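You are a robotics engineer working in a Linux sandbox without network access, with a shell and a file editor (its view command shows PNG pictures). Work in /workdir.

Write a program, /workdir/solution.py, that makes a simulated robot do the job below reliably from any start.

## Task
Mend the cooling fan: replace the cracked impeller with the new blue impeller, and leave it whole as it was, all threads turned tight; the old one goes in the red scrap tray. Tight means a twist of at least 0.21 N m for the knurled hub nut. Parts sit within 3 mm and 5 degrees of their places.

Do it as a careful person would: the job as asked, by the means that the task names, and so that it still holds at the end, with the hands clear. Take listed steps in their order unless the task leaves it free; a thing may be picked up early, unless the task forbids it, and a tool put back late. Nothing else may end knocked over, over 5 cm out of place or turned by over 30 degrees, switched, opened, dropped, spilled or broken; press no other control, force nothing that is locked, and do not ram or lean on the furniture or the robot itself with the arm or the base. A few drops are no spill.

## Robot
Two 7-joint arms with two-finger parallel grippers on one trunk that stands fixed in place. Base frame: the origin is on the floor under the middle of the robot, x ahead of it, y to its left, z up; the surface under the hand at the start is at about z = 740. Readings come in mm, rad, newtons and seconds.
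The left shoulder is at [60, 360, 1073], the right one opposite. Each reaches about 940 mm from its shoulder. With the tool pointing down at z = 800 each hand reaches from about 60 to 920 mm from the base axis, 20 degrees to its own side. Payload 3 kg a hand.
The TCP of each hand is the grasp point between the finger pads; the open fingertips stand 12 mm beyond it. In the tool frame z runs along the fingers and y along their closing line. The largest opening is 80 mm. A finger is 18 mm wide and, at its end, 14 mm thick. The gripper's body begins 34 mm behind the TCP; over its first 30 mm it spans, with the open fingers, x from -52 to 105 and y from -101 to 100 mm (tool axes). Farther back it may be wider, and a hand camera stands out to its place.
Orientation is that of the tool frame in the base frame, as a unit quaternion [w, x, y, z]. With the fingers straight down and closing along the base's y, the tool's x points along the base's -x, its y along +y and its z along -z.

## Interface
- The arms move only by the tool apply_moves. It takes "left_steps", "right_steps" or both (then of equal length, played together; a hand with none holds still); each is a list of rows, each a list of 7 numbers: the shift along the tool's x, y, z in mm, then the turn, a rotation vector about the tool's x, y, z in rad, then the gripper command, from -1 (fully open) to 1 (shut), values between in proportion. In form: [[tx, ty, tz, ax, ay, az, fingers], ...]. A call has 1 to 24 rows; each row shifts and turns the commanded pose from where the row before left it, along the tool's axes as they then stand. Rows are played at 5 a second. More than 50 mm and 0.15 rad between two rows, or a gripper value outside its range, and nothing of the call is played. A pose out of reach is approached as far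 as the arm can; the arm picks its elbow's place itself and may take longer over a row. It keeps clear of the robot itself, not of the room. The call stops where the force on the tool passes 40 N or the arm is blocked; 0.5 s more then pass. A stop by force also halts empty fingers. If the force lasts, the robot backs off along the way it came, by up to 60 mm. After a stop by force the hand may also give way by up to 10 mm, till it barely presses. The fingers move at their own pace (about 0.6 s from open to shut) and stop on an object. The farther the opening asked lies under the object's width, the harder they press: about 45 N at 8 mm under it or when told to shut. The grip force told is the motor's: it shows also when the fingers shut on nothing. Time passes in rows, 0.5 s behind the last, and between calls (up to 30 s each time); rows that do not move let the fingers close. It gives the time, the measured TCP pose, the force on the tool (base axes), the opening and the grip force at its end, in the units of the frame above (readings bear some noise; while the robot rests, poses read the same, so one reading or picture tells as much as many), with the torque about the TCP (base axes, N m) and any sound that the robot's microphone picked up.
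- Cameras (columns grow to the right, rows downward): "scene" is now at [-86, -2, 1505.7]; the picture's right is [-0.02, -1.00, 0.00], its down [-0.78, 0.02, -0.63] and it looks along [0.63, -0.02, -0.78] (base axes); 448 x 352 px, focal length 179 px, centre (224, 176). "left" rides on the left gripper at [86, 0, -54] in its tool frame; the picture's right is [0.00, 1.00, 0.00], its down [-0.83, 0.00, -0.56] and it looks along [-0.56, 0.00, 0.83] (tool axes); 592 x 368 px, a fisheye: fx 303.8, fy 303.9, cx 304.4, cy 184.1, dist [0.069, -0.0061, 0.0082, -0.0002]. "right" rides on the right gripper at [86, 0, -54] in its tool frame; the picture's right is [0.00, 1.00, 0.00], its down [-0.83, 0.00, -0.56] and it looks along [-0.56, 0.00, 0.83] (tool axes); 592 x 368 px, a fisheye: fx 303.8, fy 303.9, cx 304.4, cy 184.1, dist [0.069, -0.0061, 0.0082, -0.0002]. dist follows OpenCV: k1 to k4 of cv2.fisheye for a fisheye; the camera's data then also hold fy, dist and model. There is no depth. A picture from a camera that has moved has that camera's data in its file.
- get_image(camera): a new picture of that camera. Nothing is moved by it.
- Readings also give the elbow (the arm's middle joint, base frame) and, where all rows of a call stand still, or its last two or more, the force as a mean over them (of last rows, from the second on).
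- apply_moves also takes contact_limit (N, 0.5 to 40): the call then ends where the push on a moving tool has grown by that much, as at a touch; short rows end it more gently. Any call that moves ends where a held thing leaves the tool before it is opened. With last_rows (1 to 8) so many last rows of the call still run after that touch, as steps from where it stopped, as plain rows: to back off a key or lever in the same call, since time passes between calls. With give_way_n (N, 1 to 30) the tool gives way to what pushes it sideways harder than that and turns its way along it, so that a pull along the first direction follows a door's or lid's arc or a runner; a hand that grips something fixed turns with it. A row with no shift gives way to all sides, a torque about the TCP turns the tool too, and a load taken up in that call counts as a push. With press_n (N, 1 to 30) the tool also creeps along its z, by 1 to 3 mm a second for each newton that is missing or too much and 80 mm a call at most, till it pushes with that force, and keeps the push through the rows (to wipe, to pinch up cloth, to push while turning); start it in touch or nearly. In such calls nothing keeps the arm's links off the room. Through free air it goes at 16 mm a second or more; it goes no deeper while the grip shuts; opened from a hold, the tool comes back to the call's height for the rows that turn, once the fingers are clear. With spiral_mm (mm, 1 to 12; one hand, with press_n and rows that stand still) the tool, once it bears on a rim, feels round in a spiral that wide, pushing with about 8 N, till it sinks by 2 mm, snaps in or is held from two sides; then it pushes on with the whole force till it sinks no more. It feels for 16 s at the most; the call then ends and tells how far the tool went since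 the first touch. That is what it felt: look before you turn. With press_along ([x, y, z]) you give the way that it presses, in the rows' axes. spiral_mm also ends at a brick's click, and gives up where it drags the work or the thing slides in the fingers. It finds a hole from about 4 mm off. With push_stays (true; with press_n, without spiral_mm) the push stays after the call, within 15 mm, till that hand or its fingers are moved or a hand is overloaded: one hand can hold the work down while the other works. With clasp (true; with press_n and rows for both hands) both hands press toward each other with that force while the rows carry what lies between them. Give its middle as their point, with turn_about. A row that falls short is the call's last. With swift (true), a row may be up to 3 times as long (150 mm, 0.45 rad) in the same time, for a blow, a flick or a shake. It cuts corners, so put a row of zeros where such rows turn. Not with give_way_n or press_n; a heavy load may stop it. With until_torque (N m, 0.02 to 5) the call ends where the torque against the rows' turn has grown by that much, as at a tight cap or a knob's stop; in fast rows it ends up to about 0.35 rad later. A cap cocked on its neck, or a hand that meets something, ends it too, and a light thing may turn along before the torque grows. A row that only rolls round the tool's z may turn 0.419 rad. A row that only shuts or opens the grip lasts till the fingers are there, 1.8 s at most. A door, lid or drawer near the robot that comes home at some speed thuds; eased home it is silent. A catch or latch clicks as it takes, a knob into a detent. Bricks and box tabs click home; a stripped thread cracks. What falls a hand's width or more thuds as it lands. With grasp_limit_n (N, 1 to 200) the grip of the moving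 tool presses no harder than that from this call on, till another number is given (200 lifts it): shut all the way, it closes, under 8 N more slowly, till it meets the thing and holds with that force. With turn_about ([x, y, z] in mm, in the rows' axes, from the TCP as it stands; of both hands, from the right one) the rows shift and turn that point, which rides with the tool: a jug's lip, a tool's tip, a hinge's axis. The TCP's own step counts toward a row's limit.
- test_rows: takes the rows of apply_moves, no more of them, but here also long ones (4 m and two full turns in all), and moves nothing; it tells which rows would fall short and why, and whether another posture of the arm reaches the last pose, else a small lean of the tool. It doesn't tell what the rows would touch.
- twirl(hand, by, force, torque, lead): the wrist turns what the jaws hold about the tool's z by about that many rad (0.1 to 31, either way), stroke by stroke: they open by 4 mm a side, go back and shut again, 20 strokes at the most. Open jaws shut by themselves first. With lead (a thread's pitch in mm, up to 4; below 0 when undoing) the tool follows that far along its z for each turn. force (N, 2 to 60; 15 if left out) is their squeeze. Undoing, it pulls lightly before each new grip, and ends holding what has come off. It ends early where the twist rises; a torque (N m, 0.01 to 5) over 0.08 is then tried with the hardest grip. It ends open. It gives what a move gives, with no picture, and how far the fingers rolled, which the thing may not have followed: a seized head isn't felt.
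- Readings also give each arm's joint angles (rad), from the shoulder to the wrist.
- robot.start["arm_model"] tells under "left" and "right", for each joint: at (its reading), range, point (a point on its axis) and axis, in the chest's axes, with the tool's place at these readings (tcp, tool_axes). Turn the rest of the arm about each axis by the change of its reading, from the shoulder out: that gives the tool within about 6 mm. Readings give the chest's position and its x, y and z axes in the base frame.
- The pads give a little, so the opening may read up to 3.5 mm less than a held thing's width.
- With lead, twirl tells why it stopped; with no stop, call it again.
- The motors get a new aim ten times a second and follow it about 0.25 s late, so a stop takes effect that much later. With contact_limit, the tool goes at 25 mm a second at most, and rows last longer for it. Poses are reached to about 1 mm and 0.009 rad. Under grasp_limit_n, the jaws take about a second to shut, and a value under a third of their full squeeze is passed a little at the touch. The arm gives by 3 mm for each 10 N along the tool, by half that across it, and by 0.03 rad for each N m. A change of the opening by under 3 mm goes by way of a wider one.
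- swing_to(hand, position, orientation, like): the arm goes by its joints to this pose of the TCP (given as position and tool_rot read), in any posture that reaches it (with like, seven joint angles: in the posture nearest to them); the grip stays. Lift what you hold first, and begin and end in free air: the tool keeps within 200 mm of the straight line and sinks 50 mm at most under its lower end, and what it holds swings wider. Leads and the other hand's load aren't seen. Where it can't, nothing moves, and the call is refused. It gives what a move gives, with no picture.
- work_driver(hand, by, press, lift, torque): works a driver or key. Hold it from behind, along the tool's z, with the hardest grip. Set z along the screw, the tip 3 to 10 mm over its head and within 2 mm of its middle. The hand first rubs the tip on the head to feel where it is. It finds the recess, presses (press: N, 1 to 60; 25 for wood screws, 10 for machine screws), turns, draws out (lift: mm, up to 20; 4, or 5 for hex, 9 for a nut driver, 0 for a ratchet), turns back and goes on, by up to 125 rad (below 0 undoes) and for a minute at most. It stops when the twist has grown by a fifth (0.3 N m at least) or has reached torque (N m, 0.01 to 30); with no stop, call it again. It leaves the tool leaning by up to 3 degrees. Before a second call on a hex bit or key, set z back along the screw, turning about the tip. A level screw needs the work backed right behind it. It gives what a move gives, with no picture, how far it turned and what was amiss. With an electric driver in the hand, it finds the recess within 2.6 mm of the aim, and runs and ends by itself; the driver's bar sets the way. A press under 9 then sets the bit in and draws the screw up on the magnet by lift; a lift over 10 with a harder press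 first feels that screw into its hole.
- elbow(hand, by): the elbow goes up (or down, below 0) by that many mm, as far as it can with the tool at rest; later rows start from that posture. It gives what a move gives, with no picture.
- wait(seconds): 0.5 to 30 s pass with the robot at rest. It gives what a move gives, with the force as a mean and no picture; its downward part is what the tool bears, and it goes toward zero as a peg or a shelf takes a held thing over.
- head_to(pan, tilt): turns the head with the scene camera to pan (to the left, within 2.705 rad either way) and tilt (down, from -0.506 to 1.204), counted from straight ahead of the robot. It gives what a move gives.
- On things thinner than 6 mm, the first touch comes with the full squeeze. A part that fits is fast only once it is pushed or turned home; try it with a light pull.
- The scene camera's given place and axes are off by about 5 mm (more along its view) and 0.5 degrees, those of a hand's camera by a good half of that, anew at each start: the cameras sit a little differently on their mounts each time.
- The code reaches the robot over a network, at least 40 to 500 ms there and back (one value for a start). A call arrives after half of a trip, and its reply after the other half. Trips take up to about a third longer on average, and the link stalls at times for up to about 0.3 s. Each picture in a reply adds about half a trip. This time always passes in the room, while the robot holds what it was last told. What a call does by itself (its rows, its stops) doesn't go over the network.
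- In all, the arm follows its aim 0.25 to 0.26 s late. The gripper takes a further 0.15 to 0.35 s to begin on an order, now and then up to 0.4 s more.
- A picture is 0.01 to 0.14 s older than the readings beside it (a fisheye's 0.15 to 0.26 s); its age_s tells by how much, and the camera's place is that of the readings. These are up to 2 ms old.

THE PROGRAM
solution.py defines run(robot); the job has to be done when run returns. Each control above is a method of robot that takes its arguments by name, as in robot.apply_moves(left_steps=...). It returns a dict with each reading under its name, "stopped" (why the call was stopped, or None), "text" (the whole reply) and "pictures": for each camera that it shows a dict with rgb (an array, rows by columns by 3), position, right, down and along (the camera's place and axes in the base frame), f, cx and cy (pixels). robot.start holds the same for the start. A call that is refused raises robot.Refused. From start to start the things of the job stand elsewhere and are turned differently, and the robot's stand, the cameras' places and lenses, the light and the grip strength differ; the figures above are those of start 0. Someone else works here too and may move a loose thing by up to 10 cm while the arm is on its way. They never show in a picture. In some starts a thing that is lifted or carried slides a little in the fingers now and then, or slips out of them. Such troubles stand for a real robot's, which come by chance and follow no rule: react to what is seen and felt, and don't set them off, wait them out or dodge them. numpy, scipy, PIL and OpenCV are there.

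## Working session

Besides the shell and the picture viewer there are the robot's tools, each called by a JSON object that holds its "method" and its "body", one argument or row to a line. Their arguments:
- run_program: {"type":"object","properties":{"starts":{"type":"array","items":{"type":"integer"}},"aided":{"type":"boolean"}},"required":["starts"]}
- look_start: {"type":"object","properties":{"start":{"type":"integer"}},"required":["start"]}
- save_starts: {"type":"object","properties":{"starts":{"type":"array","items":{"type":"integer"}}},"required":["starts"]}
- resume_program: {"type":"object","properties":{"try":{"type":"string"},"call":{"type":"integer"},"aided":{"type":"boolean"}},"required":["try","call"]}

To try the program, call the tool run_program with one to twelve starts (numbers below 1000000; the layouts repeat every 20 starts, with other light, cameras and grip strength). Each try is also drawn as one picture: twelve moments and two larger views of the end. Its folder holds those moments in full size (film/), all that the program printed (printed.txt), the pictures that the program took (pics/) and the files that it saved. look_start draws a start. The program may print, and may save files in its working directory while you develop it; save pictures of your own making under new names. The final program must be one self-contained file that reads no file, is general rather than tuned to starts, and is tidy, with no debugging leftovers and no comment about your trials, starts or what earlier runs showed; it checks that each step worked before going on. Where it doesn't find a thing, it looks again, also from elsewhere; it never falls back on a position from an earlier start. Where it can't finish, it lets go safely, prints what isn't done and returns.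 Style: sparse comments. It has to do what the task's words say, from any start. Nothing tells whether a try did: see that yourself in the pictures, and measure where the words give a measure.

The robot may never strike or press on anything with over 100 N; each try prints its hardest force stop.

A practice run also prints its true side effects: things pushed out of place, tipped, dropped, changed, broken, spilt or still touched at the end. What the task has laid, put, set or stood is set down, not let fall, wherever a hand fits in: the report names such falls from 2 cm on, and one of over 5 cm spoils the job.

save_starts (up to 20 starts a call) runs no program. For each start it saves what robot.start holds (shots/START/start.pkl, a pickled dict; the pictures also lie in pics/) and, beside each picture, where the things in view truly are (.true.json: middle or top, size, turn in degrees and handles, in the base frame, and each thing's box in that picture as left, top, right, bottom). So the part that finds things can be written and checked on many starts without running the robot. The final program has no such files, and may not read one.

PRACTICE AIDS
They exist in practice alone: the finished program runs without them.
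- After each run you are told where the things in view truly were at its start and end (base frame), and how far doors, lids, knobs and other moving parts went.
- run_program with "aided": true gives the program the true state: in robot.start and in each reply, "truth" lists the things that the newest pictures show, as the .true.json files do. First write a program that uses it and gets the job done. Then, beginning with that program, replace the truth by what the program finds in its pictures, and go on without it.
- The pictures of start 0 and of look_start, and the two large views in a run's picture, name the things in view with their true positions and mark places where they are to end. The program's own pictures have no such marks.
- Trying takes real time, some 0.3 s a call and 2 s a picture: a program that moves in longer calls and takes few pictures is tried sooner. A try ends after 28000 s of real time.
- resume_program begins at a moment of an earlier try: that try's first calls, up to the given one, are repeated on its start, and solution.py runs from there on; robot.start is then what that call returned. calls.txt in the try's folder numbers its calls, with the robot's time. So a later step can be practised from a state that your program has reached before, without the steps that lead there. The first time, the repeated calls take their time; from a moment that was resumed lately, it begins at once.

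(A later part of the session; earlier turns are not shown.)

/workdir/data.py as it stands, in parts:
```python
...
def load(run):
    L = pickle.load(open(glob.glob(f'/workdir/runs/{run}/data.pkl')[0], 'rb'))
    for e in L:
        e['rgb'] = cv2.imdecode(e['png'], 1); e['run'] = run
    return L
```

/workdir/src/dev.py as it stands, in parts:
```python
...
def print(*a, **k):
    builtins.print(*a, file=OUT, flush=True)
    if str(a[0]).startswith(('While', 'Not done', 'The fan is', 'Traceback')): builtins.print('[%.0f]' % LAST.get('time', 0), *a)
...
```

```bash
cd /workdir && cat src/job.py
```

```text
class Job:
    def __init__(self, robot):
        self.robot = robot
        self.arms = [Arm(robot, "left"), Arm(robot, "right")]
        self.housing, self.guard, self.nut, self.tray = make_housing(), make_guard(), make_nut(), make_tray()
        self.old, self.new = make_impeller("cracked impeller", BEIGE), make_impeller("blue impeller", BLUE)
        self.guard.fast = self.nut.fast = True
        self.bad_spots, self.tried_sides = [], []

    # Looking

    def overview(self):
        reply = self.robot.get_image(camera="scene")
        record(None, reply, "scene")  #dbg
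        picture = reply["pictures"]["scene"]
        return View(picture, picture["position"], np.zeros(6))

    def nearest(self, *places):
        return min(self.arms, key=lambda arm: arm.stretch(places).max())

    def call(self, arm):
        for other in self.arms:
            if other is not arm:
                other.retire()
        arm.rise(865)

    def find(self, arm, part):
        """Finds a part with a hand's camera, and ends above it."""
        self.call(arm)
        for attempt in range(7):
            expected = part.xy
            arm.reach(at(arm.near(expected - (20, 0)), max(min(part.z, SHAFT_TIP) + part.height + 100, 865)), 0.0)
            view = arm.look()
            if not (part.hunt(view, 110) if part.stray else part.locate(view, 120) or part.width and part.locate(view, 80, 8)):
                self.seek(arm, part, attempt)
            elif apart(part.xy, expected) < 25:
                return
        raise Trouble("the %s isn't to be found" % part.name)

    def seek(self, arm, part, attempt):
        """Looks from higher up, and each time from another side."""
        yaw = (0.0, 1.0, -1.0)[attempt % 3]
        arm.reach(at(arm.near(part.xy - 130 * heading(yaw)), 1030 if part.period else 950), yaw)
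        view = arm.look()
        if not part.locate(view, 260) and part.width and part.hunt(view, 200):
            part.stray = True

    def calibrate(self, arm, part):
        """Works out how the hand's camera really sits, from views all round a part whose height is known."""
        z = part.z
        self.find(arm, part)
        views = []
        for side, above in ((1.8, 100), (1.8, 30), (-0.3, 30), (-0.3, 100), (-2.4, 100), (-2.4, 30)):
            yaw = arm.mid_yaw(part.xy) + arm.side * side
            arm.reach(at(part.xy - 20 * (above > 50) * heading(yaw), z + part.height + above), yaw)
            views.append(arm.look())
        nominal, pose = arm.mount.copy(), level(part.xy, z, part.pose[5])
        pose, _ = fit([views[0], *views[3:5]], part.outline, pose, [15, 15, 0, 0, 0, 0], (25, 12, 6), True)
        pose, share = fit(views, part.shape, pose, [15, 15, 0, 0, 0, 0.2], (8, 4, 3, 2), True)
        dbg("calibrated", arm.name, arm.mount - nominal, share, np.degrees([part.pose[5], pose[5]]))  #dbg
        if share < 0.6:
            arm.mount[:], part.pose[2] = nominal, z
            raise Trouble("the views of the %s don't agree" % part.name)
        part.pose, part.stray, arm.calibrated = pose, False, True

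    def free_spot(self, part, arms):
        """Bare table in reach of these arms, with room for the hand beside the fan."""
        view = self.overview()
        grid = np.stack([*np.mgrid[200:900:5, -550:550:5], np.full((140, 220), TABLE)], -1)
        rgb = cv2.GaussianBlur(view.sample(view.project(grid)), None, 1.2)
        hue = rgb / (rgb.sum(-1, keepdims=True) + 1)
        from_fan = apart(grid, self.housing.xy)
        table = np.median(hue[(from_fan < 220) & (rgb[..., 1] > rgb[..., 0])], axis=0)
        bare = np.linalg.norm(hue - table, axis=-1) < 0.03
        for other in {self.housing, self.guard, self.nut, self.old, self.new} - {part}:
            bare &= apart(grid, other.xy) > other.radius + 10
        for spot in self.bad_spots:
            bare &= apart(grid, spot) > 30
        room = 5 * cv2.distanceTransform(np.pad(bare, 1).astype(np.uint8), cv2.DIST_L2, 5)[1:-1, 1:-1]
        stretch = np.max([arm.stretch(grid) for arm in arms], axis=0)
        lack = np.max([part.radius + 35 - room, 225 - from_fan, stretch - REACH + 80, 350 - grid[..., 0],
                       *(340 - arm.stretch(grid) for arm in arms)], axis=0)
        cost = (20 * np.maximum(lack, 0) + 2 * np.maximum(90 - room, 0) + from_fan + 0.3 * stretch
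                + np.maximum(grid[..., 0] - self.housing.xy[0] + 60, 0))
        best = np.unravel_index(cost.argmin(), cost.shape)
        dbg("spot", part.name, grid[best], lack[best], room[best])  #dbg
        if lack[best] > 25:
            raise Trouble("there is no room for the " + part.name)
        return grid[best][:2]

    def on_shaft(self, part):
        return apart(part.xy, self.housing.xy) < 6

    def sits(self, part, z):
        return self.on_shaft(part) and abs(part.z - z) < 2 and part.lean < 0.06

    # Handling

    def stance(self, arm, part):
        """The hand's yaw and pitch for a part as it lies."""
        middle, outward = arm.mid_yaw(part.xy), part.xy - self.housing.xy
        if part is self.nut and part.z < NUT_SEAT - 4 and np.hypot(*outward) < 220:
            yaw, pitch = np.arctan2(*outward[::-1]), 0.5 * (np.hypot(*outward) > 86)
        elif part.lean > 0.12 and part is not self.nut:
            yaw, pitch = np.arctan2(-part.pose[3], part.pose[4]), part.lean
        else:
            return 0.0, 0.0
        swing = wrap(yaw - middle)
        if abs(swing) < 2.5:
            return middle + swing, pitch
        return middle + wrap(swing, np.pi), -pitch * (part is not self.nut)

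    def grasp(self, arm, part, yaw, pitch=0.0):
        def grip(pose):
            return placed(pose, part.height / 2 * UP) + (part.grip - part.height / 2) * back

        back = -pointing_down(yaw, pitch)[:, 2]
        arm.open(part.width + (18 if part.period else 12))
        for _ in range(4):
            aim = part.pose.copy()
            arm.reach(grip(aim) + max(28, SHAFT_TIP + 18 - grip(aim)[2]) * back, yaw, pitch, within=0.7)
            if not part.locate(arm.look(), 24, 4, 0.45):
                raise Trouble("the %s isn't under the hand" % part.name)
            if apart(part.xy, aim) < 1:
                break
        touched = arm.go(grip(part.pose), yaw, pitch, step=4, contact_limit=3)
        arm.shut()
        dbg("  grasp", part.name, touched, arm.place - grip(part.pose), arm.width, np.degrees([yaw, pitch]))  #dbg
        if not arm.fits(part.width):
            raise Trouble("the fingers missed the " + part.name)
        arm.hold(part)

    def lift(self, arm):
        arm.play([[*arm.axes[2] * 4, 0, 0, 0]] * 2 + [[0] * 6] * 2)
        part = arm.load
        dbg("  weight", arm.force)  #dbg
        if arm.force[2] < -4:
            arm.shift(-8 * UP, 2)
            part.fast = self.on_shaft(part)
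            arm.open(part.width + 18)
            raise Trouble("the %s is stuck" % part.name)
        part.fast = False
        arm.rise(arm.place[2] + CARRY + part.radius * np.sin(part.lean) - part.z, 10)
        if abs(arm.pitch) > 0.1:
            arm.reach(arm.place)
        self.check_hold(arm)

    def check_hold(self, arm):
        """Measures the held part anew, since it may have slid."""
        view = arm.look()
        part = arm.load
        if part.locate(view, 0, 8, 0.35):
            arm.hold(part)
        dbg("  hold", part.name, arm.offset, np.degrees(part.pose[3:]))  #dbg
        return view

    def put_down(self, arm, floor):
        part = arm.load
        arm.lower(part.z - floor - 16, step=5) or arm.lower(26)
        dbg("  put", part.name, arm.load.z - floor)  #dbg
        if arm.load.z > floor + 14:
            self.bad_spots.append(part.xy)
            raise Trouble("something is in the way under the " + part.name)
        part.pose, part.stray = level(part.xy, floor, part.pose[5]), False
        arm.open(part.width + 18)
        arm.rise(865)

    def park(self, arm, arms=None):
        spot = self.free_spot(arm.load, arms or [arm])
        arm.carry(spot, CARRY, np.clip(arm.yaw, arm.mid_yaw(spot) - 1.5, arm.mid_yaw(spot) + 1.5))
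        self.put_down(arm, TABLE)

    def pick(self, arm, part, goal=None):
        if not arm.calibrated:
            self.calibrate(arm, part)
        if goal:
            self.find(arm, goal)
        self.find(arm, part)
        self.grasp(arm, part, *self.stance(arm, part))
        self.lift(arm)

    def set_aside(self, part):
        """Sees to it that a part that has gone astray lies flat on the table, clear of the fan."""
        if part.stray:
            arm = min(self.arms, key=lambda arm: (not arm.calibrated, arm.stretch(part.xy)))
            self.find(arm, part)
            if part.z > TABLE + 6 or apart(part.xy, self.housing.xy) < 100 or self.stance(arm, part)[1]:
                self.pick(arm, part)
                self.park(arm)
            part.pose, part.stray = level(part.xy, TABLE, part.pose[5]), False

    def fetch(self, part, goal):
        """Lifts a part with a hand that also reaches the goal; if none does, it goes by way of the table."""
        self.set_aside(part)
        arm = self.nearest(part.xy, goal.xy)
        if arm.stretch([part.xy, goal.xy]).max() > REACH:
            arm = self.nearest(part.xy)
            self.pick(arm, part)
            self.park(arm, self.arms)
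            arm = self.nearest(goal.xy)
        self.pick(arm, part, goal)
        return arm

    def offer(self, arm, mark, z, yaw):
        """Holds the carried part exactly over the shaft, whose place a mark on the fan shows."""
        part = arm.load
        arm.carry(self.housing.xy, CARRY, yaw())
        for _ in range(5):
            arm.carry(self.housing.xy, z, yaw(), within=0.4)
            self.follow(mark, self.check_hold(arm))
            dbg("  offer", part.pose[:2] - self.housing.xy, np.degrees(yaw() - arm.yaw))  #dbg
            if apart(part.xy, self.housing.xy) < 0.5 and abs(yaw() - arm.yaw) < 0.025:
                break

    def follow(self, mark, view):
        """Keeps track of the fan, which creeps on the table."""
        mark.pose[:2] = self.housing.xy
        if not mark.locate(view, 12, enough=0.33):
            raise Trouble("the fan isn't where it was")
        self.housing.pose[:2] = mark.xy

    def yaw_for(self, arm, spin):
        """A yaw within the wrist's range that gives the held part this spin, or one that looks alike."""
        part, middle = arm.load, arm.mid_yaw(self.housing.xy)
        swing = wrap(arm.yaw + spin - part.pose[5] - middle)
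        return middle + (swing if abs(swing) < 2 else wrap(swing, part.period))

    def recover(self):
        """Sets down whatever is held and takes the hands away."""
        for arm in self.arms:
            try:
                if arm.load:
                    self.lift(arm)
                    self.park(arm)
            except (Trouble, self.robot.Refused):
                if arm.load:
                    height, arm.load = arm.load.z - TABLE, None
                    arm.lower(height + 10, step=4)
            if arm.fingers > 0.9:
                arm.open(min(arm.width + 18, 80))
            arm.retire()

    # The steps

    def survey(self):
        for arm in self.arms:
            arm.retire()
        view, places = self.overview(), lattice(8, 330, 560, 0) + (570, 0, 0)
        for part, z in ((self.tray, TABLE), (self.new, TABLE), (self.guard, GUARD_SEAT)):
            part.pose = best_match(view, part.outline, level((0, 0), z), places, part.spins[::6], 9)
            places = places[apart(places, part.xy) > 130]
        for arm in sorted(self.arms, key=lambda arm: -arm.stretch(self.guard.xy)):
            if not arm.calibrated and arm.stretch(self.guard.xy) < REACH:
                self.calibrate(arm, self.guard)
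        if not any(arm.calibrated for arm in self.arms):
            raise Trouble("the fan isn't within reach")
        self.guard_spin = self.guard.pose[5]
        self.housing.pose = level(self.guard.xy, TABLE)
        self.old.pose = level(self.guard.xy, IMPELLER_SEAT)
        self.nut.pose = level(self.guard.xy, NUT_SEAT)

    def remove_guard(self):
        if self.guard.fast:
            arm = self.nearest(self.guard.xy)
            self.find(arm, self.guard)
            self.unclip(arm)
            self.lift(arm)
            self.park(arm)
        self.set_aside(self.guard)

    def free_side(self, helper):
        """The direction, from the fan, in which the helping hand has room."""
        def merit(angle):
            body = [self.guard.xy + out * heading(angle) + aside * heading(angle + np.pi / 2)
                    for out in (130, 180) for aside in range(-100, 101, 20)]
            gaps = [apart(body, part.xy).min() - part.radius for part in (self.new, self.tray)]
            tried = sum(abs(angle - other) < 0.1 for other in self.tried_sides)
            return min(*gaps, 35) - 10 * abs(angle - np.pi - 0.26 * helper.side) - 12 * tried

        self.tried_sides.append(max(np.pi + helper.side * np.radians(np.arange(-15, 31, 5)), key=merit))
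        dbg("holder at", helper.name, np.degrees(self.tried_sides[-1]), merit(self.tried_sides[-1]) + 12)  #dbg
        return self.tried_sides[-1]

    def unclip(self, arm):
        """One hand pulls the guard while the other holds the housing down by its foot."""
        helper, guard = self.arms[self.arms[0] is arm], self.guard
        angle = self.free_side(helper)
        self.grasp(arm, guard, angle - np.pi * (1 + arm.side))
        fan = self.housing.pose[:2] = guard.xy

        def beside(out, up, aside=0):
            place = at(fan + out * heading(angle) + (0, aside * helper.side), TABLE + up)
            return place, angle - np.pi * (1 + helper.side), np.radians(48)

        helper.shut()
        way = []
        try:
            for pose in (beside(170, 120, 200), beside(160, 70), beside(130, 55)):
                way.append(pose)
                helper.reach(*pose)
            for _ in range(4):
                helper.go(*beside(104, 20), contact_limit=4)
                helper.go(*beside(100, 17), contact_limit=4)
                touched = helper.go(*beside(84, 17), 2, contact_limit=3)
                dbg("  holder", touched, apart(helper.place, fan), helper.place[2], helper.joints)  #dbg
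                if not touched or apart(helper.place, fan) > 99:
                    raise Trouble("the housing's foot is out of reach")
                arm.rest()
                arm.shift(13 * UP, 14)
                dbg("  unclip", arm.place[2], arm.force, arm.width, arm.heard)  #dbg
                if arm.force[2] > -4:
                    guard.fast = False
                    return
                arm.lower(16, 7)
                helper.rest()
            raise Trouble("the guard doesn't come off")
        finally:
            helper.rest()
            for pose in way[::-1]:
                helper.go(*pose)
            helper.retire()

    def regrip(self, arm, impeller, yaw):
        """Lets go of the nut on the shaft, rolls to a yaw and stands round it again."""
        nut = self.nut
        arm.load, arm.fingers = None, -0.1
        arm.play([[0] * 6, [0, 0, -6, 0, 0, 0]] + arm.rolls(yaw))
        view = arm.look()
        self.follow(impeller, view)
        pose = best_match(view, nut.shape, level(self.housing.xy, NUT_SEAT + 5), lattice(1, 0, 0, 8), [0], 2)
        nut.pose, share = fit([view], nut.shape, pose, [0.1, 0.1, 5, 0, 0, 0], (6, 3, 3))
        seen(nut, view, nut.pose, share, -1)  #dbg
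        if share < 0.4:
            nut.fast, nut.stray = False, True
            raise Trouble("the nut isn't on the shaft")
        arm.reach(at(self.housing.xy, max(nut.z + 13, NUT_SEAT + 18)), yaw, within=0.7)

    def stroke(self, arm, yaw, **options):
        arm.fingers = 1.0
        stopped = arm.play([[0] * 6] + arm.rolls(yaw, 0.36), press_n=5, give_way_n=2, grasp_limit_n=25, **options)
        dbg("  stroke", self.nut.z, stopped, arm.place, arm.width, arm.twist, np.degrees(arm.yaw - yaw))  #dbg
        if not arm.fits(self.nut.width):
            raise Trouble("the fingers lost the nut")
        return stopped

    def hover(self, arm, impeller, swing):
        """Brings the open hand over the nut on the shaft; tells the middle of the wrist's range there."""
        self.find(arm, self.housing)
        impeller.pose[:2] = self.housing.xy
        self.find(arm, impeller)
        middle = arm.mid_yaw(self.housing.xy)
        arm.open(44)
        arm.reach(at(self.housing.xy, SHAFT_TIP + 28), middle + swing)
        return middle

    def remove_nut(self):
        arm, nut = self.nearest(self.housing.xy), self.nut
        if nut.fast:
            middle = self.hover(arm, self.old, -2.35)
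            self.old_spin = self.old.pose[5]
            for _ in range(16):
                self.regrip(arm, self.old, middle - 2.35)
                self.stroke(arm, middle + 2.35)
                depth = arm.place[2] - nut.z
                if nut.z > NUT_SEAT + 6 and not arm.held_fast():
                    break
            else:
                raise Trouble("the nut doesn't come off")
            arm.shut()
            nut.pose, nut.fast = level(arm.place, arm.place[2] - depth + 1), False
            arm.hold(nut)
            self.lift(arm)
            self.park(arm)
        self.set_aside(nut)

    def scrap_impeller(self):
        old, tray = self.old, self.tray
        arm = self.fetch(old, tray)
        arm.carry(tray.xy, CARRY, 0.0)
        self.check_hold(arm)
        self.put_down(arm, TRAY_FLOOR)
        self.find(arm, tray)
        if not old.locate(arm.look(), 40, 8) or apart(old.xy, tray.xy) > 25 or old.z > TRAY_FLOOR + 5:
            old.stray = True
            raise Trouble("the cracked impeller doesn't lie in the tray")

    def fit_impeller(self):
        new = self.new
        arm = self.fetch(new, self.housing)
        for _ in range(3):
            self.offer(arm, self.housing, SHAFT_TIP + 12, lambda: self.yaw_for(arm, self.old_spin))
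            arm.lower(new.z - IMPELLER_SEAT + 9)
            if arm.load.z > SHAFT_TIP - 15:
                dbg("  spiral", new.z)  #dbg
                arm.rest(2, press_n=4, spiral_mm=4)
                arm.lower(arm.load.z - IMPELLER_SEAT + 9)
            dbg("  seated", arm.load.z)  #dbg
            if arm.load.z < IMPELLER_SEAT + 9:
                break
            self.lift(arm)
        else:
            raise Trouble("the blue impeller doesn't go onto the shaft")
        arm.open(new.width + 18)
        arm.rise(890)
        view = arm.look()
        if not (self.housing.locate(view, 12) and new.locate(view, 4, 8) and self.sits(new, IMPELLER_SEAT)):
            raise Trouble("the blue impeller doesn't sit on the shaft")
        new.pose, new.stray = level(new.xy, IMPELLER_SEAT, new.pose[5]), False

    def start_nut(self):
        nut = self.nut
        arm = self.fetch(nut, self.housing)
        middle = arm.mid_yaw(self.housing.xy)
        for attempt in range(3):
            self.offer(arm, self.new, SHAFT_TIP + 12, lambda: middle + 2.35)
            arm.lower(nut.z - SHAFT_TIP + 14)
            dbg("  nut touch", arm.load.z)  #dbg
            if attempt:
                arm.rest(2, press_n=4, spiral_mm=3)
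            self.stroke(arm, middle - 2.35, until_torque=0.12)
            if arm.held_fast():
                nut.fast = True
                return arm, middle
            arm.shut()
            self.lift(arm)
        raise Trouble("the nut doesn't take the thread")

    def tighten(self, arm, yaw):
        """Turns the nut on in small steps; tells the greatest twist, as a mean of three, since the pads chatter."""
        self.regrip(arm, self.new, yaw)
        arm.shut()
        arm.rest(2, press_n=10)
        twists, greatest = [0.0, 0.0], 0.0
        while greatest < 0.3 and len(twists) < 30 and arm.place[2] > NUT_SEAT + 15:
            arm.play([[0, 0, 0, 0, 0, 0.025], [0] * 6], press_n=10)
            twists.append(arm.twist)
            greatest = max(greatest, np.mean(twists[-3:]))
            gauge(arm, yaw)  #dbg
        dbg("  tighten", self.nut.z, arm.place, np.degrees(yaw - arm.yaw), greatest, twists)  #dbg
        return greatest

    def fit_nut(self):
        nut = self.nut
        if nut.fast:
            arm = self.nearest(self.housing.xy)
            middle = self.hover(arm, self.new, 2.35)
        else:
            arm, middle = self.start_nut()
        for _ in range(16):
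            self.regrip(arm, self.new, middle + 2.35)
            if self.stroke(arm, middle - 2.35, until_torque=0.12) and nut.z < NUT_SEAT + 2:
                break
        else:
            raise Trouble("the nut doesn't go home")
        twist = 0.0
        for attempt in range(3):
            if twist < 0.28:
                twist = max(twist, self.tighten(arm, middle + 0.3 * attempt))
        arm.open(44)
        arm.rise(870)
        if twist < 0.24:
            raise Trouble("the nut isn't tight")
        self.follow(self.new, arm.look())
        nut.pose = level(self.housing.xy, NUT_SEAT)

    def fit_guard(self):
        guard = self.guard
        if guard.fast:
            self.remove_guard()
        arm = self.fetch(guard, self.housing)
        spin = self.guard_spin + wrap(self.new.pose[5] - self.old_spin, self.new.period)
        self.offer(arm, self.nut, GUARD_SEAT + 28, lambda: self.yaw_for(arm, spin))
        for limit in (6, 12, 20):
            arm.lower(arm.load.z - GUARD_SEAT + 10, limit)
            dbg("  guard down", arm.load.z, arm.heard)  #dbg
            if arm.held_fast():
                break
        else:
            raise Trouble("the guard doesn't clip on")
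        guard.fast = True
        arm.open(guard.width + 18)
        arm.rise(910)
        if not (guard.locate(arm.look(), 4, 8) and self.sits(guard, GUARD_SEAT)):
            raise Trouble("the guard doesn't sit on the housing")
        arm.retire()


def run(robot):
    job = Job(robot)
    steps = [("find the fan", job.survey),
             ("take the guard off", job.remove_guard),
             ("undo the hub nut", job.remove_nut),
             ("put the cracked impeller in the tray", job.scrap_impeller),
             ("put the blue impeller on the shaft", job.fit_impeller),
             ("screw the hub nut tight", job.fit_nut),
             ("clip the guard on", job.fit_guard)]
    setbacks = 0
    while steps and setbacks < 6:
        try:
            if setbacks:
                job.recover()
            phase(job, steps[0][0])  #dbg
            steps[0][1]()
            steps.pop(0)
            setbacks = 0
        except (Trouble, robot.Refused) as trouble:
            print("While trying to %s: %s" % (steps[0][0], trouble))
            mishap(job)  #dbg
            setbacks += 1
    if steps:
        print("Not done: " + ", ".join(name for name, _ in steps))
        with contextlib.suppress(Trouble, robot.Refused):
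            job.recover()
    else:
        print("The fan is mended.")
```

{"method": "run_program", "body": {
  "starts": [40,41,42,43,44,45,46,47,48,49,50,51]
}}

```text
start 40: the program ran to its end; ended at 679 s after 407 calls; force stops 0; side effects: none; picture: runs/042_start40/film.png
truly, at the start (base frame, mm): fan housing middle [479.0, 3.0, 770.0], turned -108.0 degrees; blue impeller middle [591.0, 336.0, 756.0], turned -85.0 degrees; knurled hub nut middle [479.0, 3.0, 795.0], turned -108.0 degrees; finger guard middle [479.0, 3.0, 808.0], turned -108.0 degrees; cracked impeller middle [479.0, 3.0, 772.0], turned -108.0 degrees; red scrap tray top [592.0, -272.0, 744.0], turned -99.0 degrees; red scrap tray middle [592.0, -272.0, 754.0], turned -99.0 degrees; leaflet middle [851.0, 12.0, 873.0], turned -80.0 degrees
truly, at the end (base frame, mm): fan housing middle [483.0, 0.0, 770.0], turned -111.0 degrees; blue impeller middle [483.0, 0.0, 772.0], turned 176.0 degrees; knurled hub nut middle [483.0, 0.0, 795.0], turned -88.0 degrees; finger guard middle [483.0, 0.0, 808.0], turned -112.0 degrees; cracked impeller middle [590.0, -273.0, 760.0], turned -107.0 degrees; red scrap tray top [592.0, -272.0, 744.0], turned -99.0 degrees; red scrap tray middle [592.0, -272.0, 754.0], turned -99.0 degrees
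The fan is mended.

start 41: the program ran to its end; ended at 767 s after 420 calls; force stops 0; side effects: none; picture: runs/042_start41/film.png
truly, at the start (base frame, mm): fan housing middle [540.0, 53.0, 770.0], turned -112.0 degrees; blue impeller middle [723.0, 278.0, 756.0], turned 86.0 degrees; knurled hub nut middle [540.0, 53.0, 795.0], turned -112.0 degrees; finger guard middle [540.0, 53.0, 808.0], turned -112.0 degrees; cracked impeller middle [540.0, 52.0, 772.0], turned -112.0 degrees; red scrap tray top [670.0, -254.0, 744.0], turned -91.0 degrees; red scrap tray middle [670.0, -254.0, 754.0], turned -91.0 degrees; leaflet middle [887.0, -74.0, 873.0], turned -90.0 degrees
truly, at the end (base frame, mm): fan housing middle [527.0, 57.0, 770.0], turned -115.0 degrees; blue impeller middle [526.0, 57.0, 772.0], turned 100.0 degrees; knurled hub nut middle [527.0, 57.0, 795.0], turned -157.0 degrees; finger guard middle [527.0, 57.0, 808.0], turned -116.0 degrees; cracked impeller middle [669.0, -255.0, 760.0], turned -111.0 degrees; red scrap tray top [670.0, -254.0, 744.0], turned -91.0 degrees; red scrap tray middle [670.0, -254.0, 754.0], turned -91.0 degrees
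The fan is mended.

start 42: the program ran to its end; ended at 598 s after 363 calls; force stops 0; side effects: none; picture: runs/042_start42/film.png
truly, at the start (base frame, mm): fan housing middle [640.0, 127.0, 770.0], turned -87.0 degrees; blue impeller middle [597.0, 376.0, 756.0], turned -12.0 degrees; knurled hub nut middle [640.0, 127.0, 795.0], turned -87.0 degrees; finger guard middle [640.0, 127.0, 808.0], turned -87.0 degrees; cracked impeller middle [640.0, 127.0, 772.0], turned -87.0 degrees; red scrap tray top [644.0, -137.0, 744.0], turned -115.0 degrees; red scrap tray middle [644.0, -137.0, 754.0], turned -115.0 degrees; leaflet middle [923.0, 128.0, 873.0], turned -90.0 degrees
truly, at the end (base frame, mm): fan housing middle [637.0, 127.0, 770.0], turned -90.0 degrees; blue impeller middle [637.0, 127.0, 772.0], turned -18.0 degrees; knurled hub nut middle [637.0, 127.0, 795.0], turned 147.0 degrees; finger guard middle [637.0, 127.0, 808.0], turned -91.0 degrees; cracked impeller middle [643.0, -137.0, 760.0], turned -87.0 degrees; red scrap tray top [644.0, -137.0, 744.0], turned -115.0 degrees; red scrap tray middle [644.0, -137.0, 754.0], turned -115.0 degrees
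While trying to put the blue impeller on the shaft: the blue impeller isn't under the hand
The fan is mended.

start 43: the program ran to its end; ended at 1112 s after 685 calls; force stops 0; side effects: none; picture: runs/042_start43/film.png
truly, at the start (base frame, mm): fan housing middle [615.0, -59.0, 770.0], turned -78.0 degrees; blue impeller middle [659.0, 188.0, 756.0], turned 98.0 degrees; knurled hub nut middle [615.0, -59.0, 795.0], turned -78.0 degrees; finger guard middle [615.0, -59.0, 808.0], turned -78.0 degrees; cracked impeller middle [615.0, -60.0, 772.0], turned -78.0 degrees; red scrap tray top [610.0, -312.0, 744.0], turned -103.0 degrees; red scrap tray middle [610.0, -312.0, 754.0], turned -103.0 degrees; leaflet middle [909.0, 58.0, 873.0], turned -91.0 degrees
truly, at the end (base frame, mm): fan housing middle [638.0, -54.0, 770.0], turned -77.0 degrees; blue impeller middle [639.0, -54.0, 772.0], turned 155.0 degrees; knurled hub nut middle [429.0, 34.0, 747.0], turned 81.0 degrees; finger guard middle [410.0, -156.0, 758.0], turned -135.0 degrees; cracked impeller middle [609.0, -311.0, 760.0], turned -78.0 degrees; red scrap tray top [610.0, -312.0, 744.0], turned -103.0 degrees; red scrap tray middle [610.0, -312.0, 754.0], turned -103.0 degrees
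While trying to take the guard off: the guard slipped out of the right hand
While trying to screw the hub nut tight: the nut slipped out of the right hand
While trying to screw the hub nut tight: the nut slipped out of the right hand
While trying to screw the hub nut tight: the nut slipped out of the left hand
While trying to screw the hub nut tight: the nut doesn't take the thread
While trying to screw the hub nut tight: the nut doesn't take the thread
While trying to screw the hub nut tight: the nut doesn't take the thread
Not done: screw the hub nut tight, clip the guard on

start 44: the program ran to its end; ended at 736 s after 409 calls; force stops 0; side effects: none; picture: runs/042_start44/film.png
truly, at the start (base frame, mm): fan housing middle [685.0, -63.0, 770.0], turned -88.0 degrees; blue impeller middle [558.0, 191.0, 756.0], turned 23.0 degrees; knurled hub nut middle [685.0, -63.0, 795.0], turned -88.0 degrees; finger guard middle [685.0, -63.0, 808.0], turned -88.0 degrees; cracked impeller middle [685.0, -63.0, 772.0], turned -88.0 degrees; red scrap tray top [611.0, -308.0, 744.0], turned -89.0 degrees; red scrap tray middle [611.0, -308.0, 754.0], turned -89.0 degrees
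truly, at the end (base frame, mm): fan housing middle [681.0, -64.0, 770.0], turned -86.0 degrees; blue impeller middle [681.0, -64.0, 772.0], turned -15.0 degrees; knurled hub nut middle [681.0, -64.0, 795.0], turned -72.0 degrees; finger guard middle [681.0, -64.0, 808.0], turned -87.0 degrees; cracked impeller middle [609.0, -307.0, 760.0], turned -87.0 degrees; red scrap tray top [611.0, -308.0, 744.0], turned -89.0 degrees; red scrap tray middle [611.0, -308.0, 754.0], turned -89.0 degrees
While trying to put the blue impeller on the shaft: the blue impeller isn't under the hand
The fan is mended.

start 45: the program ran to its end; ended at 608 s after 418 calls; force stops 0; side effects: none; picture: runs/042_start45/film.png
truly, at the start (base frame, mm): fan housing middle [660.0, 49.0, 770.0], turned -103.0 degrees; blue impeller middle [691.0, 275.0, 756.0], turned -95.0 degrees; knurled hub nut middle [660.0, 49.0, 795.0], turned -103.0 degrees; finger guard middle [660.0, 49.0, 808.0], turned -103.0 degrees; cracked impeller middle [660.0, 49.0, 772.0], turned -103.0 degrees; red scrap tray top [631.0, -271.0, 744.0], turned -111.0 degrees; red scrap tray middle [631.0, -271.0, 754.0], turned -111.0 degrees; leaflet middle [908.0, -5.0, 873.0], turned -92.0 degrees
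truly, at the end (base frame, mm): fan housing middle [659.0, 50.0, 770.0], turned -104.0 degrees; blue impeller middle [659.0, 50.0, 772.0], turned -103.0 degrees; knurled hub nut middle [659.0, 50.0, 795.0], turned 121.0 degrees; finger guard middle [659.0, 50.0, 808.0], turned -103.0 degrees; cracked impeller middle [629.0, -272.0, 760.0], turned -102.0 degrees; red scrap tray top [631.0, -271.0, 744.0], turned -111.0 degrees; red scrap tray middle [631.0, -271.0, 754.0], turned -111.0 degrees
The fan is mended.

start 46: the program ran to its end; ended at 736 s after 429 calls; force stops 0; side effects: none; picture: runs/042_start46/film.png
truly, at the start (base frame, mm): fan housing middle [613.0, 60.0, 770.0], turned -89.0 degrees; blue impeller middle [677.0, 285.0, 756.0], turned 143.0 degrees; knurled hub nut middle [613.0, 60.0, 795.0], turned -89.0 degrees; finger guard middle [613.0, 60.0, 808.0], turned -89.0 degrees; cracked impeller middle [613.0, 60.0, 772.0], turned -89.0 degrees; red scrap tray top [618.0, -231.0, 744.0], turned -68.0 degrees; red scrap tray middle [618.0, -231.0, 754.0], turned -68.0 degrees; leaflet middle [928.0, -18.0, 873.0], turned -89.0 degrees
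truly, at the end (base frame, mm): fan housing middle [606.0, 67.0, 770.0], turned -89.0 degrees; blue impeller middle [606.0, 67.0, 772.0], turned 126.0 degrees; knurled hub nut middle [606.0, 67.0, 795.0], turned -164.0 degrees; finger guard middle [606.0, 67.0, 808.0], turned -90.0 degrees; cracked impeller middle [617.0, -231.0, 760.0], turned -88.0 degrees; red scrap tray top [618.0, -231.0, 744.0], turned -68.0 degrees; red scrap tray middle [618.0, -231.0, 754.0], turned -68.0 degrees
While trying to undo the hub nut: the nut slipped out of the left hand
While trying to clip the guard on: the guard slipped out of the left hand
While trying to clip the guard on: the guard isn't under the hand
The fan is mended.

start 47: the program ran to its end; ended at 620 s after 433 calls; force stops 0; side effects: none; picture: runs/042_start47/film.png
truly, at the start (base frame, mm): fan housing middle [617.0, -36.0, 770.0], turned -91.0 degrees; blue impeller middle [479.0, 182.0, 756.0], turned -78.0 degrees; knurled hub nut middle [617.0, -36.0, 795.0], turned -91.0 degrees; finger guard middle [617.0, -36.0, 808.0], turned -91.0 degrees; cracked impeller middle [617.0, -36.0, 772.0], turned -91.0 degrees; red scrap tray top [504.0, -273.0, 744.0], turned -99.0 degrees; red scrap tray middle [504.0, -273.0, 754.0], turned -99.0 degrees; green parts bin middle [905.0, -490.0, 777.0], turned -87.0 degrees; leaflet middle [873.0, -66.0, 873.0], turned -84.0 degrees
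truly, at the end (base frame, mm): fan housing middle [612.0, -35.0, 770.0], turned -90.0 degrees; blue impeller middle [611.0, -35.0, 772.0], turned -92.0 degrees; knurled hub nut middle [612.0, -35.0, 795.0], turned -69.0 degrees; finger guard middle [612.0, -35.0, 808.0], turned -92.0 degrees; cracked impeller middle [505.0, -267.0, 760.0], turned -88.0 degrees; red scrap tray top [504.0, -273.0, 744.0], turned -99.0 degrees; red scrap tray middle [504.0, -273.0, 754.0], turned -99.0 degrees
While trying to clip the guard on: the guard slipped out of the right hand
The fan is mended.

start 48: the program ran to its end; ended at 632 s after 439 calls; force stops 0; side effects: none; picture: runs/042_start48/film.png
truly, at the start (base frame, mm): fan housing middle [499.0, 31.0, 770.0], turned -56.0 degrees; blue impeller middle [561.0, 265.0, 756.0], turned 178.0 degrees; knurled hub nut middle [499.0, 31.0, 795.0], turned -56.0 degrees; finger guard middle [499.0, 31.0, 808.0], turned -56.0 degrees; cracked impeller middle [499.0, 31.0, 772.0], turned -56.0 degrees; red scrap tray top [556.0, -218.0, 744.0], turned -102.0 degrees; red scrap tray middle [556.0, -218.0, 754.0], turned -102.0 degrees; leaflet middle [824.0, 76.0, 873.0], turned -88.0 degrees
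truly, at the end (base frame, mm): fan housing middle [495.0, 33.0, 770.0], turned -61.0 degrees; blue impeller middle [495.0, 33.0, 772.0], turned 82.0 degrees; knurled hub nut middle [495.0, 33.0, 795.0], turned -101.0 degrees; finger guard middle [495.0, 33.0, 808.0], turned -61.0 degrees; cracked impeller middle [555.0, -217.0, 760.0], turned -56.0 degrees; red scrap tray top [556.0, -218.0, 744.0], turned -102.0 degrees; red scrap tray middle [556.0, -218.0, 754.0], turned -102.0 degrees
While trying to put the blue impeller on the shaft: the blue impeller isn't under the hand
The fan is mended.

start 49: the program ran to its end; ended at 531 s after 353 calls; force stops 0; side effects: none; picture: runs/042_start49/film.png
truly, at the start (base frame, mm): fan housing middle [654.0, 33.0, 770.0], turned -109.0 degrees; blue impeller middle [582.0, 276.0, 756.0], turned -39.0 degrees; knurled hub nut middle [654.0, 33.0, 795.0], turned -109.0 degrees; finger guard middle [654.0, 33.0, 808.0], turned -109.0 degrees; cracked impeller middle [654.0, 33.0, 772.0], turned -109.0 degrees; red scrap tray top [547.0, -220.0, 744.0], turned -115.0 degrees; red scrap tray middle [547.0, -220.0, 754.0], turned -115.0 degrees
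truly, at the end (base frame, mm): fan housing middle [653.0, 33.0, 770.0], turned -109.0 degrees; blue impeller middle [653.0, 33.0, 772.0], turned -109.0 degrees; knurled hub nut middle [653.0, 33.0, 795.0], turned -139.0 degrees; finger guard middle [653.0, 33.0, 808.0], turned -109.0 degrees; cracked impeller middle [546.0, -219.0, 760.0], turned -109.0 degrees; red scrap tray top [547.0, -220.0, 744.0], turned -115.0 degrees; red scrap tray middle [547.0, -220.0, 754.0], turned -115.0 degrees
The fan is mended.

start 50: the program ran to its end; ended at 587 s after 360 calls; force stops 0; side effects: none; picture: runs/042_start50/film.png
truly, at the start (base frame, mm): fan housing middle [628.0, 72.0, 770.0], turned -119.0 degrees; blue impeller middle [566.0, 321.0, 756.0], turned 129.0 degrees; knurled hub nut middle [628.0, 72.0, 795.0], turned -119.0 degrees; finger guard middle [628.0, 72.0, 808.0], turned -119.0 degrees; cracked impeller middle [628.0, 72.0, 772.0], turned -119.0 degrees; red scrap tray top [553.0, -215.0, 744.0], turned -52.0 degrees; red scrap tray middle [553.0, -215.0, 754.0], turned -52.0 degrees; leaflet middle [897.0, 52.0, 873.0], turned -80.0 degrees
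truly, at the end (base frame, mm): fan housing middle [621.0, 75.0, 770.0], turned -121.0 degrees; blue impeller middle [620.0, 74.0, 772.0], turned 166.0 degrees; knurled hub nut middle [621.0, 75.0, 795.0], turned 105.0 degrees; finger guard middle [621.0, 75.0, 808.0], turned -122.0 degrees; cracked impeller middle [552.0, -216.0, 760.0], turned -118.0 degrees; red scrap tray top [553.0, -215.0, 744.0], turned -52.0 degrees; red scrap tray middle [553.0, -215.0, 754.0], turned -52.0 degrees
The fan is mended.

start 51: the program ran to its end; ended at 636 s after 387 calls; force stops 0; side effects: none; picture: runs/042_start51/film.png
truly, at the start (base frame, mm): fan housing middle [572.0, -119.0, 770.0], turned -114.0 degrees; blue impeller middle [585.0, 125.0, 756.0], turned -147.0 degrees; knurled hub nut middle [572.0, -119.0, 795.0], turned -114.0 degrees; finger guard middle [572.0, -119.0, 808.0], turned -114.0 degrees; cracked impeller middle [572.0, -119.0, 772.0], turned -114.0 degrees; red scrap tray top [567.0, -378.0, 744.0], turned -99.0 degrees; red scrap tray middle [567.0, -378.0, 754.0], turned -99.0 degrees
truly, at the end (base frame, mm): fan housing middle [566.0, -123.0, 770.0], turned -114.0 degrees; blue impeller middle [567.0, -122.0, 772.0], turned 100.0 degrees; knurled hub nut middle [566.0, -123.0, 795.0], turned -74.0 degrees; finger guard middle [566.0, -123.0, 808.0], turned -116.0 degrees; cracked impeller middle [566.0, -377.0, 760.0], turned -112.0 degrees; red scrap tray top [567.0, -378.0, 744.0], turned -99.0 degrees; red scrap tray middle [567.0, -378.0, 754.0], turned -99.0 degrees
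The fan is mended.
```

```bash
cd /workdir && cp solution.py v/final_042.py && ls runs/042_start43 runs/042_start43/pics | head -30; cat runs/042_start43/printed.txt; sed -n '300,700p' runs/042_start43/calls.txt | cut -c1-150 | awk 'NR%1==0' | grep -n -i "image\|left the tool\|stop" | head -80
```

```text
runs/042_start43:
calls.txt
film
film.png
pics
printed.txt
solution.py

runs/042_start43/pics:
000_left.json
000_left.png
000_right.json
000_right.png
000_scene.json
000_scene.png
003_scene.json
003_scene.png
007_left.json
007_left.png
010_left.json
010_left.png
013_left.json
013_left.png
018_left.json
018_left.png
021_left.json
021_left.png
025_left.json
025_left.png
028_left.json
While trying to take the guard off: the guard slipped out of the right hand
While trying to screw the hub nut tight: the nut slipped out of the right hand
While trying to screw the hub nut tight: the nut slipped out of the right hand
While trying to screw the hub nut tight: the nut slipped out of the left hand
While trying to screw the hub nut tight: the nut doesn't take the thread
While trying to screw the hub nut tight: the nut doesn't take the thread
While trying to screw the hub nut tight: the nut doesn't take the thread
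Not done: screw the hub nut tight, clip the guard on
6:305 480.1 s get_image
9:308 482.3 s get_image
16:315 494.4 s get_image
17:316 494.9 s get_image
27:326 517.9 s get_image
30:329 521.1 s get_image
35:334 525.6 s get_image
38:337 527.7 s get_image
44:343 538.3 s get_image
51:350 550.6 s get_image
54:353 553.1 s get_image
60:359 564.4 s get_image
64:363 567.4 s get_image
75:374 589.6 s get_image
78:377 592.1 s get_image
82:381 600.6 s get_image
85:384 603.7 s get_image
89:388 610.6 s get_image
92:391 612.7 s get_image
99:398 624.4 s get_image
107:406 633.0 s get_image
110:409 635.3 s get_image
122:421 652.7 s get_image
127:426 657.3 s get_image
131:430 660.4 s get_image
144:443 690.5 s get_image
149:448 694.9 s get_image
156:455 700.8 s get_image
169:468 734.9 s get_image
172:471 737.5 s get_image
173:472 737.9 s get_image
183:482 759.4 s get_image
186:485 762.5 s get_image
190:489 766.1 s get_image
194:493 769.0 s get_image
200:499 779.1 s get_image
209:508 792.1 s get_image
212:511 794.4 s get_image
225:524 815.5 s get_image
231:530 827.7 s get_image
234:533 830.0 s get_image
247:546 867.4 s get_image
253:552 879.2 s get_image
256:555 881.8 s get_image
269:568 918.4 s get_image
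272:571 921.1 s get_image
273:572 921.6 s get_image
282:581 941.1 s get_image
285:584 944.1 s get_image
292:591 950.2 s get_image
295:594 952.3 s get_image
301:600 962.9 s get_image
306:605 972.3 s get_image
313:612 978.3 s get_image
327:626 999.7 s get_image
333:632 1011.5 s get_image
346:645 1048.3 s get_image
352:651 1060.3 s get_image
359:658 1066.3 s get_image
363:662 1069.6 s get_image
376:675 1092.9 s get_image
379:678 1095.6 s get_image
380:679 1096.1 s get_image
```

View /workdir/runs/042_start43/film.png

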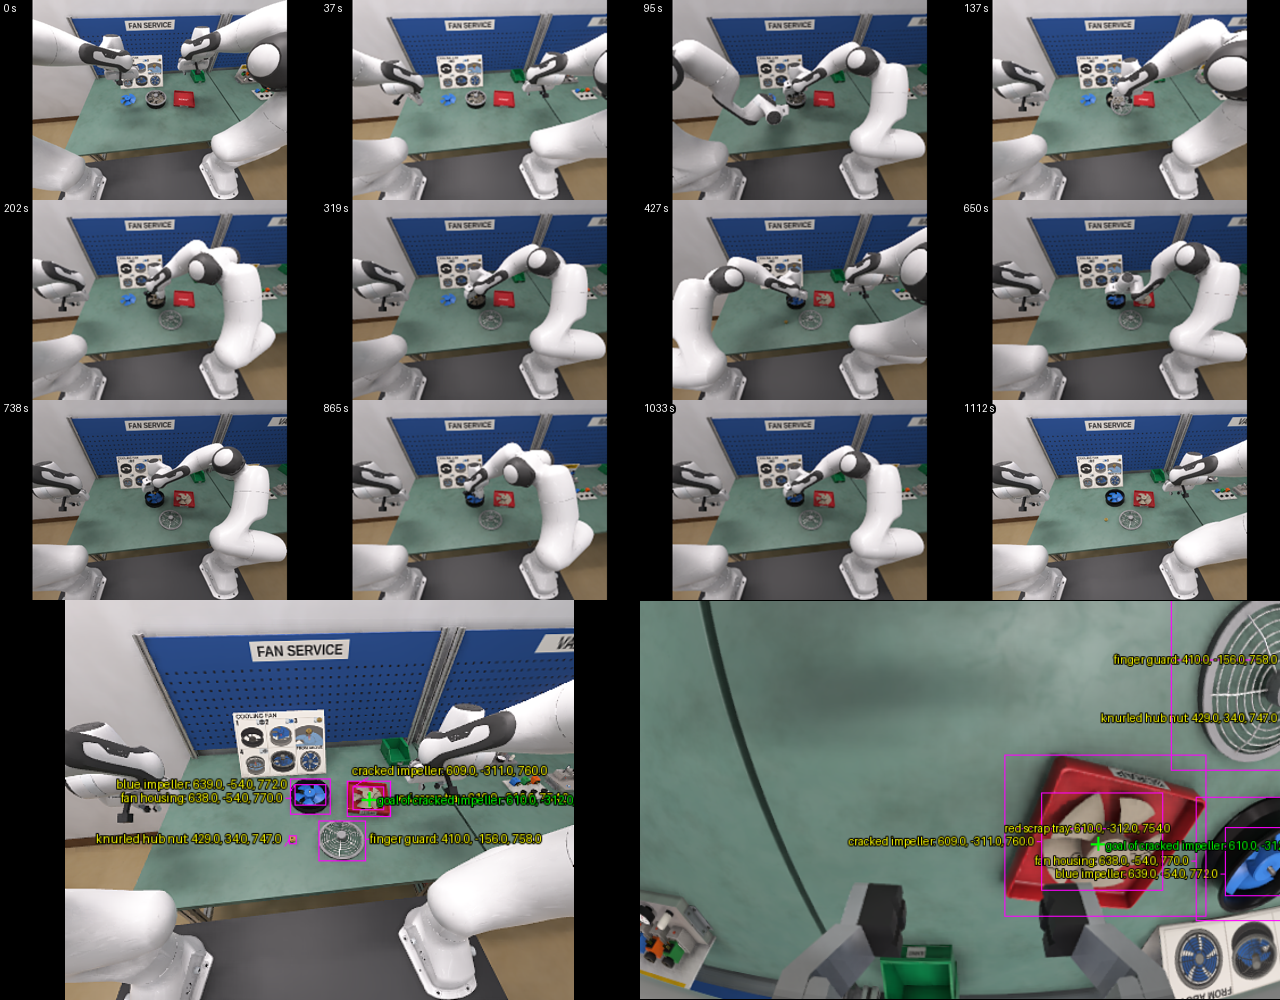

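```bash
cd /workdir && cat data.py mont.py src/dev.py src/inject.py; ls runs | grep 041; python - <<'E'
import sys; sys.path.insert(0,'.')
from data import load
d=load('041_start5')
print(d[0].keys())
for r in d[-3:]:
    print([t for t in r['truth'] if 'nut' in t['name']] if r['truth'] else None)
E
```

```text
import pickle, cv2, numpy as np, glob
def load(run):
    L = pickle.load(open(glob.glob(f'/workdir/runs/{run}/data.pkl')[0], 'rb'))
    for e in L:
        e['rgb'] = cv2.imdecode(e['png'], 1); e['run'] = run
    return L
import sys, cv2, numpy as np
def mont(files, out, cols=2, scale=1.0, labels=None):
    ims=[cv2.imread(f) if isinstance(f,str) else f for f in files]
    ims=[cv2.resize(i,None,fx=scale,fy=scale,interpolation=cv2.INTER_CUBIC if scale>1 else cv2.INTER_AREA) for i in ims]
    h=max(i.shape[0] for i in ims); w=max(i.shape[1] for i in ims)
    rows=(len(ims)+cols-1)//cols
    M=np.zeros((rows*h,cols*w,3),np.uint8)
    for k,i in enumerate(ims):
        r,c=divmod(k,cols); M[r*h:r*h+i.shape[0],c*w:c*w+i.shape[1]]=i
        if labels: cv2.putText(M,str(labels[k]),(c*w+3,r*h+14),0,0.5,(0,255,255),1)
    cv2.imwrite(out,M)
if __name__=='__main__':
    mont(sys.argv[4:],sys.argv[1],int(sys.argv[2]),float(sys.argv[3]),[f.split('/')[-1] for f in sys.argv[4:]])


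import pickle, traceback, sys
LOG = []; LAST = {}; NOW = {'phase': ''}
SHORT = {'fan housing': 'housing', 'finger guard': 'guard', 'knurled hub nut': 'nut', 'cracked impeller': 'old', 'blue impeller': 'new', 'red scrap tray': 'tray'}
MINE = {'housing': 'housing', 'guard': 'guard', 'nut': 'nut', 'cracked impeller': 'old', 'blue impeller': 'new', 'tray': 'tray'}
BOTTOM = {'guard': 18.5, 'housing': 29.5, 'nut': 7, 'new': 16, 'old': 16, 'tray': 14}
np.set_printoptions(suppress=True, linewidth=200)
import builtins
OUT = open('log.txt', 'w')
def print(*a, **k):
    builtins.print(*a, file=OUT, flush=True)
    if str(a[0]).startswith(('While', 'Not done', 'The fan is', 'Traceback')): builtins.print('[%.0f]' % LAST.get('time', 0), *a)
def dbg(*a):
    print('[%.0f]' % LAST.get('time', 0), *[np.round(x, 2) if isinstance(x, (np.ndarray, float, np.floating)) else x for x in a])
def note(arm, options):
    LAST.update(arm.reply)
    for l in arm.reply['text'].split('\n'):
        if l.startswith(('left_', 'right_', 'chest', 'head', 'time', 'left joints', 'right joints', 'stops so far')) or 'changed by as much as was asked' in l or not l.strip(): continue
        print('   ##', arm.name, arm.reply['time'], arm.place.round(1), l[:200])
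def record(arm, reply, camera):
    p = reply['pictures'][camera]
    T = {SHORT[t['name']]: t for t in reply.get('truth', []) if t['name'] in SHORT and 'centre' in t}
    e = {k: v for k, v in p.items() if k != 'rgb'}
    f = sys._getframe(2)
    e.update(label=f.f_code.co_name + '<' + f.f_back.f_code.co_name, phase=NOW['phase'], camera=camera, jpg=None, png=cv2.imencode('.png', p['rgb'])[1], truth=T, time=LAST.get('time', 0), seen=[])
    if arm: e.update(mount=arm.mount, load=arm.load and MINE[arm.load.name])
    for h in ('left', 'right'):
        for k in ('position', 'tool_rot', 'grip_width'): e[h + '_' + k] = LAST.get(h + '_' + k)
    LOG.append(e)
def seen(part, view, pose, share, depth):
    span = 0
    e = LOG[-1]; n = MINE[part.name]; e['seen'].append((n, pose.copy(), share, span, depth))
    t = e['truth'].get(n)
    err = (pose[:3] + attitude(pose)[:, 2] * BOTTOM[n] - [*t['centre'][:2], np.mean(t['foot_top_z'])]).round(1) if t else pose[:3].round(1)
    if share > 0.3: print('      seen', len(LOG) - 1, e['label'], n, depth, 'share %.2f' % share, 'err' if t else 'at', err, 'lean %.1f' % np.degrees(np.hypot(*pose[3:5])))
def tell(tag):
    print('[%.0f] %s: ' % (LAST.get('time', 0), tag) + '; '.join(f"{k} {[int(v) for v in t['centre']]} {t['yaw']:.0f} t{t['tilt']}" for k, t in LOG[-1]['truth'].items()))
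def phase(job, name):
    if LOG: tell('state')
    NOW['phase'] = name; print('=====', name)
def mishap(job):
    for arm in job.arms:
        if np.linalg.norm(arm.place - arm.home) > 20:
            arm.robot.wait(seconds=1.0); record(arm, job.robot.get_image(camera=arm.name), arm.name); tell('MISHAP %d' % (len(LOG) - 1))
def gauge(arm, middle):
    if not GAUGE: return
    T = {SHORT[t['name']]: t for t in arm.robot.get_image(camera=arm.name).get('truth', []) if t['name'] in SHORT and 'centre' in t}
    if 'nut' in T and 'housing' in T: dbg('    gauge hand %.1f nut-housing %.0f housing %.0f twist %.2f z %.1f w %.1f' % (np.degrees(middle - arm.yaw), -wrap(T['nut']['yaw'] - T['housing']['yaw'], 360), T['housing']['yaw'], arm.twist, arm.place[2], arm.width), arm.force, arm.reply[arm.name + '_grip_force'])
GAUGE = False
_run = run
def run(robot):
    try: _run(robot)
    except Exception: print(traceback.format_exc())
    finally:
        if LOG: tell('end')
        pickle.dump(LOG, open('data.pkl', 'wb'))

GAUGE = False
CHANCE = dict(guard=0.45, nut=0.5, old=0.5, new=0.5)
SPAN = dict(guard=(0, 170), nut=(0, 135), old=(0, 230), new=(0, 160))
_phase = phase; STATE = {}
def phase(job, name):
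    STATE['job'] = job; _phase(job, name)
_run2 = run
def run(robot):
    rng = np.random.default_rng(int(abs(robot.start['pictures']['scene']['position'][0]) * 1000 + robot.start['pictures']['scene']['f'] * 100))
    plan = {}
    for ph, n in (('take the guard off', 'guard'), ('undo the hub nut', 'nut'), ('put the cracked impeller in the tray', 'old'), ('put the blue impeller on the shaft', 'new'), ('screw the hub nut tight', 'nut'), ('clip the guard on', 'guard')):
        d = rng.uniform(*SPAN[n])
        if rng.random() < CHANCE[n]: plan[ph] = (n, d)
    print('PLAN', plan)
    orig = robot.apply_moves
    def moves(**kw):
        job = STATE.get('job'); todo = plan.get(NOW['phase'])
        arm = job and [a for a in job.arms if a.name + '_steps' in kw][0]
        if todo and arm.load and MINE[arm.load.name] == todo[0] and len(kw) == 1:
            rows = kw[arm.name + '_steps']; p, A = arm.place.copy(), arm.axes
            d0 = apart(p, job.housing.xy)
            for k, r in enumerate(rows):
                p = p + A @ r[:3]; A = A @ turn(*r[3:6]); d = apart(p, job.housing.xy)
                if abs(d - d0) > 10 and ((d0 - todo[1]) * (d - todo[1]) <= 0 or min(d0, d) < 8 > todo[1] and min(d, d0) > todo[1]):
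                    rows = [list(r) for r in rows[:k + 3]]
                    f = abs(todo[1] - d0) / abs(d - d0)
                    rows[k:k + 1] = [[v * f for v in r[:6]] + [1.0], [v * (1 - f) for v in r[:6]] + [1.0]] if 0.05 < f < 0.95 else [list(r)]
                    k += f > 0.05
                    rows += [[0.0] * 6 + [1.0] for _ in range(2)]
                    for r in rows[k:k + 2]: r[6] = 1 - (arm.load.width + 12) / 40
                    print('INJECT', todo); plan.pop(NOW['phase'])
                    orig(**{arm.name + '_steps': rows[:24]})
                    return orig(**{arm.name + '_steps': [[0.0] * 6 + [1.0]]})
                d0 = d if abs(d - d0) > 10 else d0
        return orig(**kw)
    robot.apply_moves = moves
    _run2(robot)
041_start1
041_start10
041_start15
041_start16
041_start18
041_start2
041_start3
041_start4
041_start5
041_start6
041_start8
041_start9
dict_keys(['position', 'right', 'down', 'along', 'f', 'cx', 'cy', 'age_s', 'label', 'phase', 'camera', 'jpg', 'png', 'truth', 'time', 'seen', 'left_position', 'left_tool_rot', 'left_grip_width', 'right_position', 'right_tool_rot', 'right_grip_width', 'rgb', 'run'])Traceback (most recent call last):
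  File "<stdin>", line 6, in <module>
TypeError: string indices must be integers, not 'str'
```

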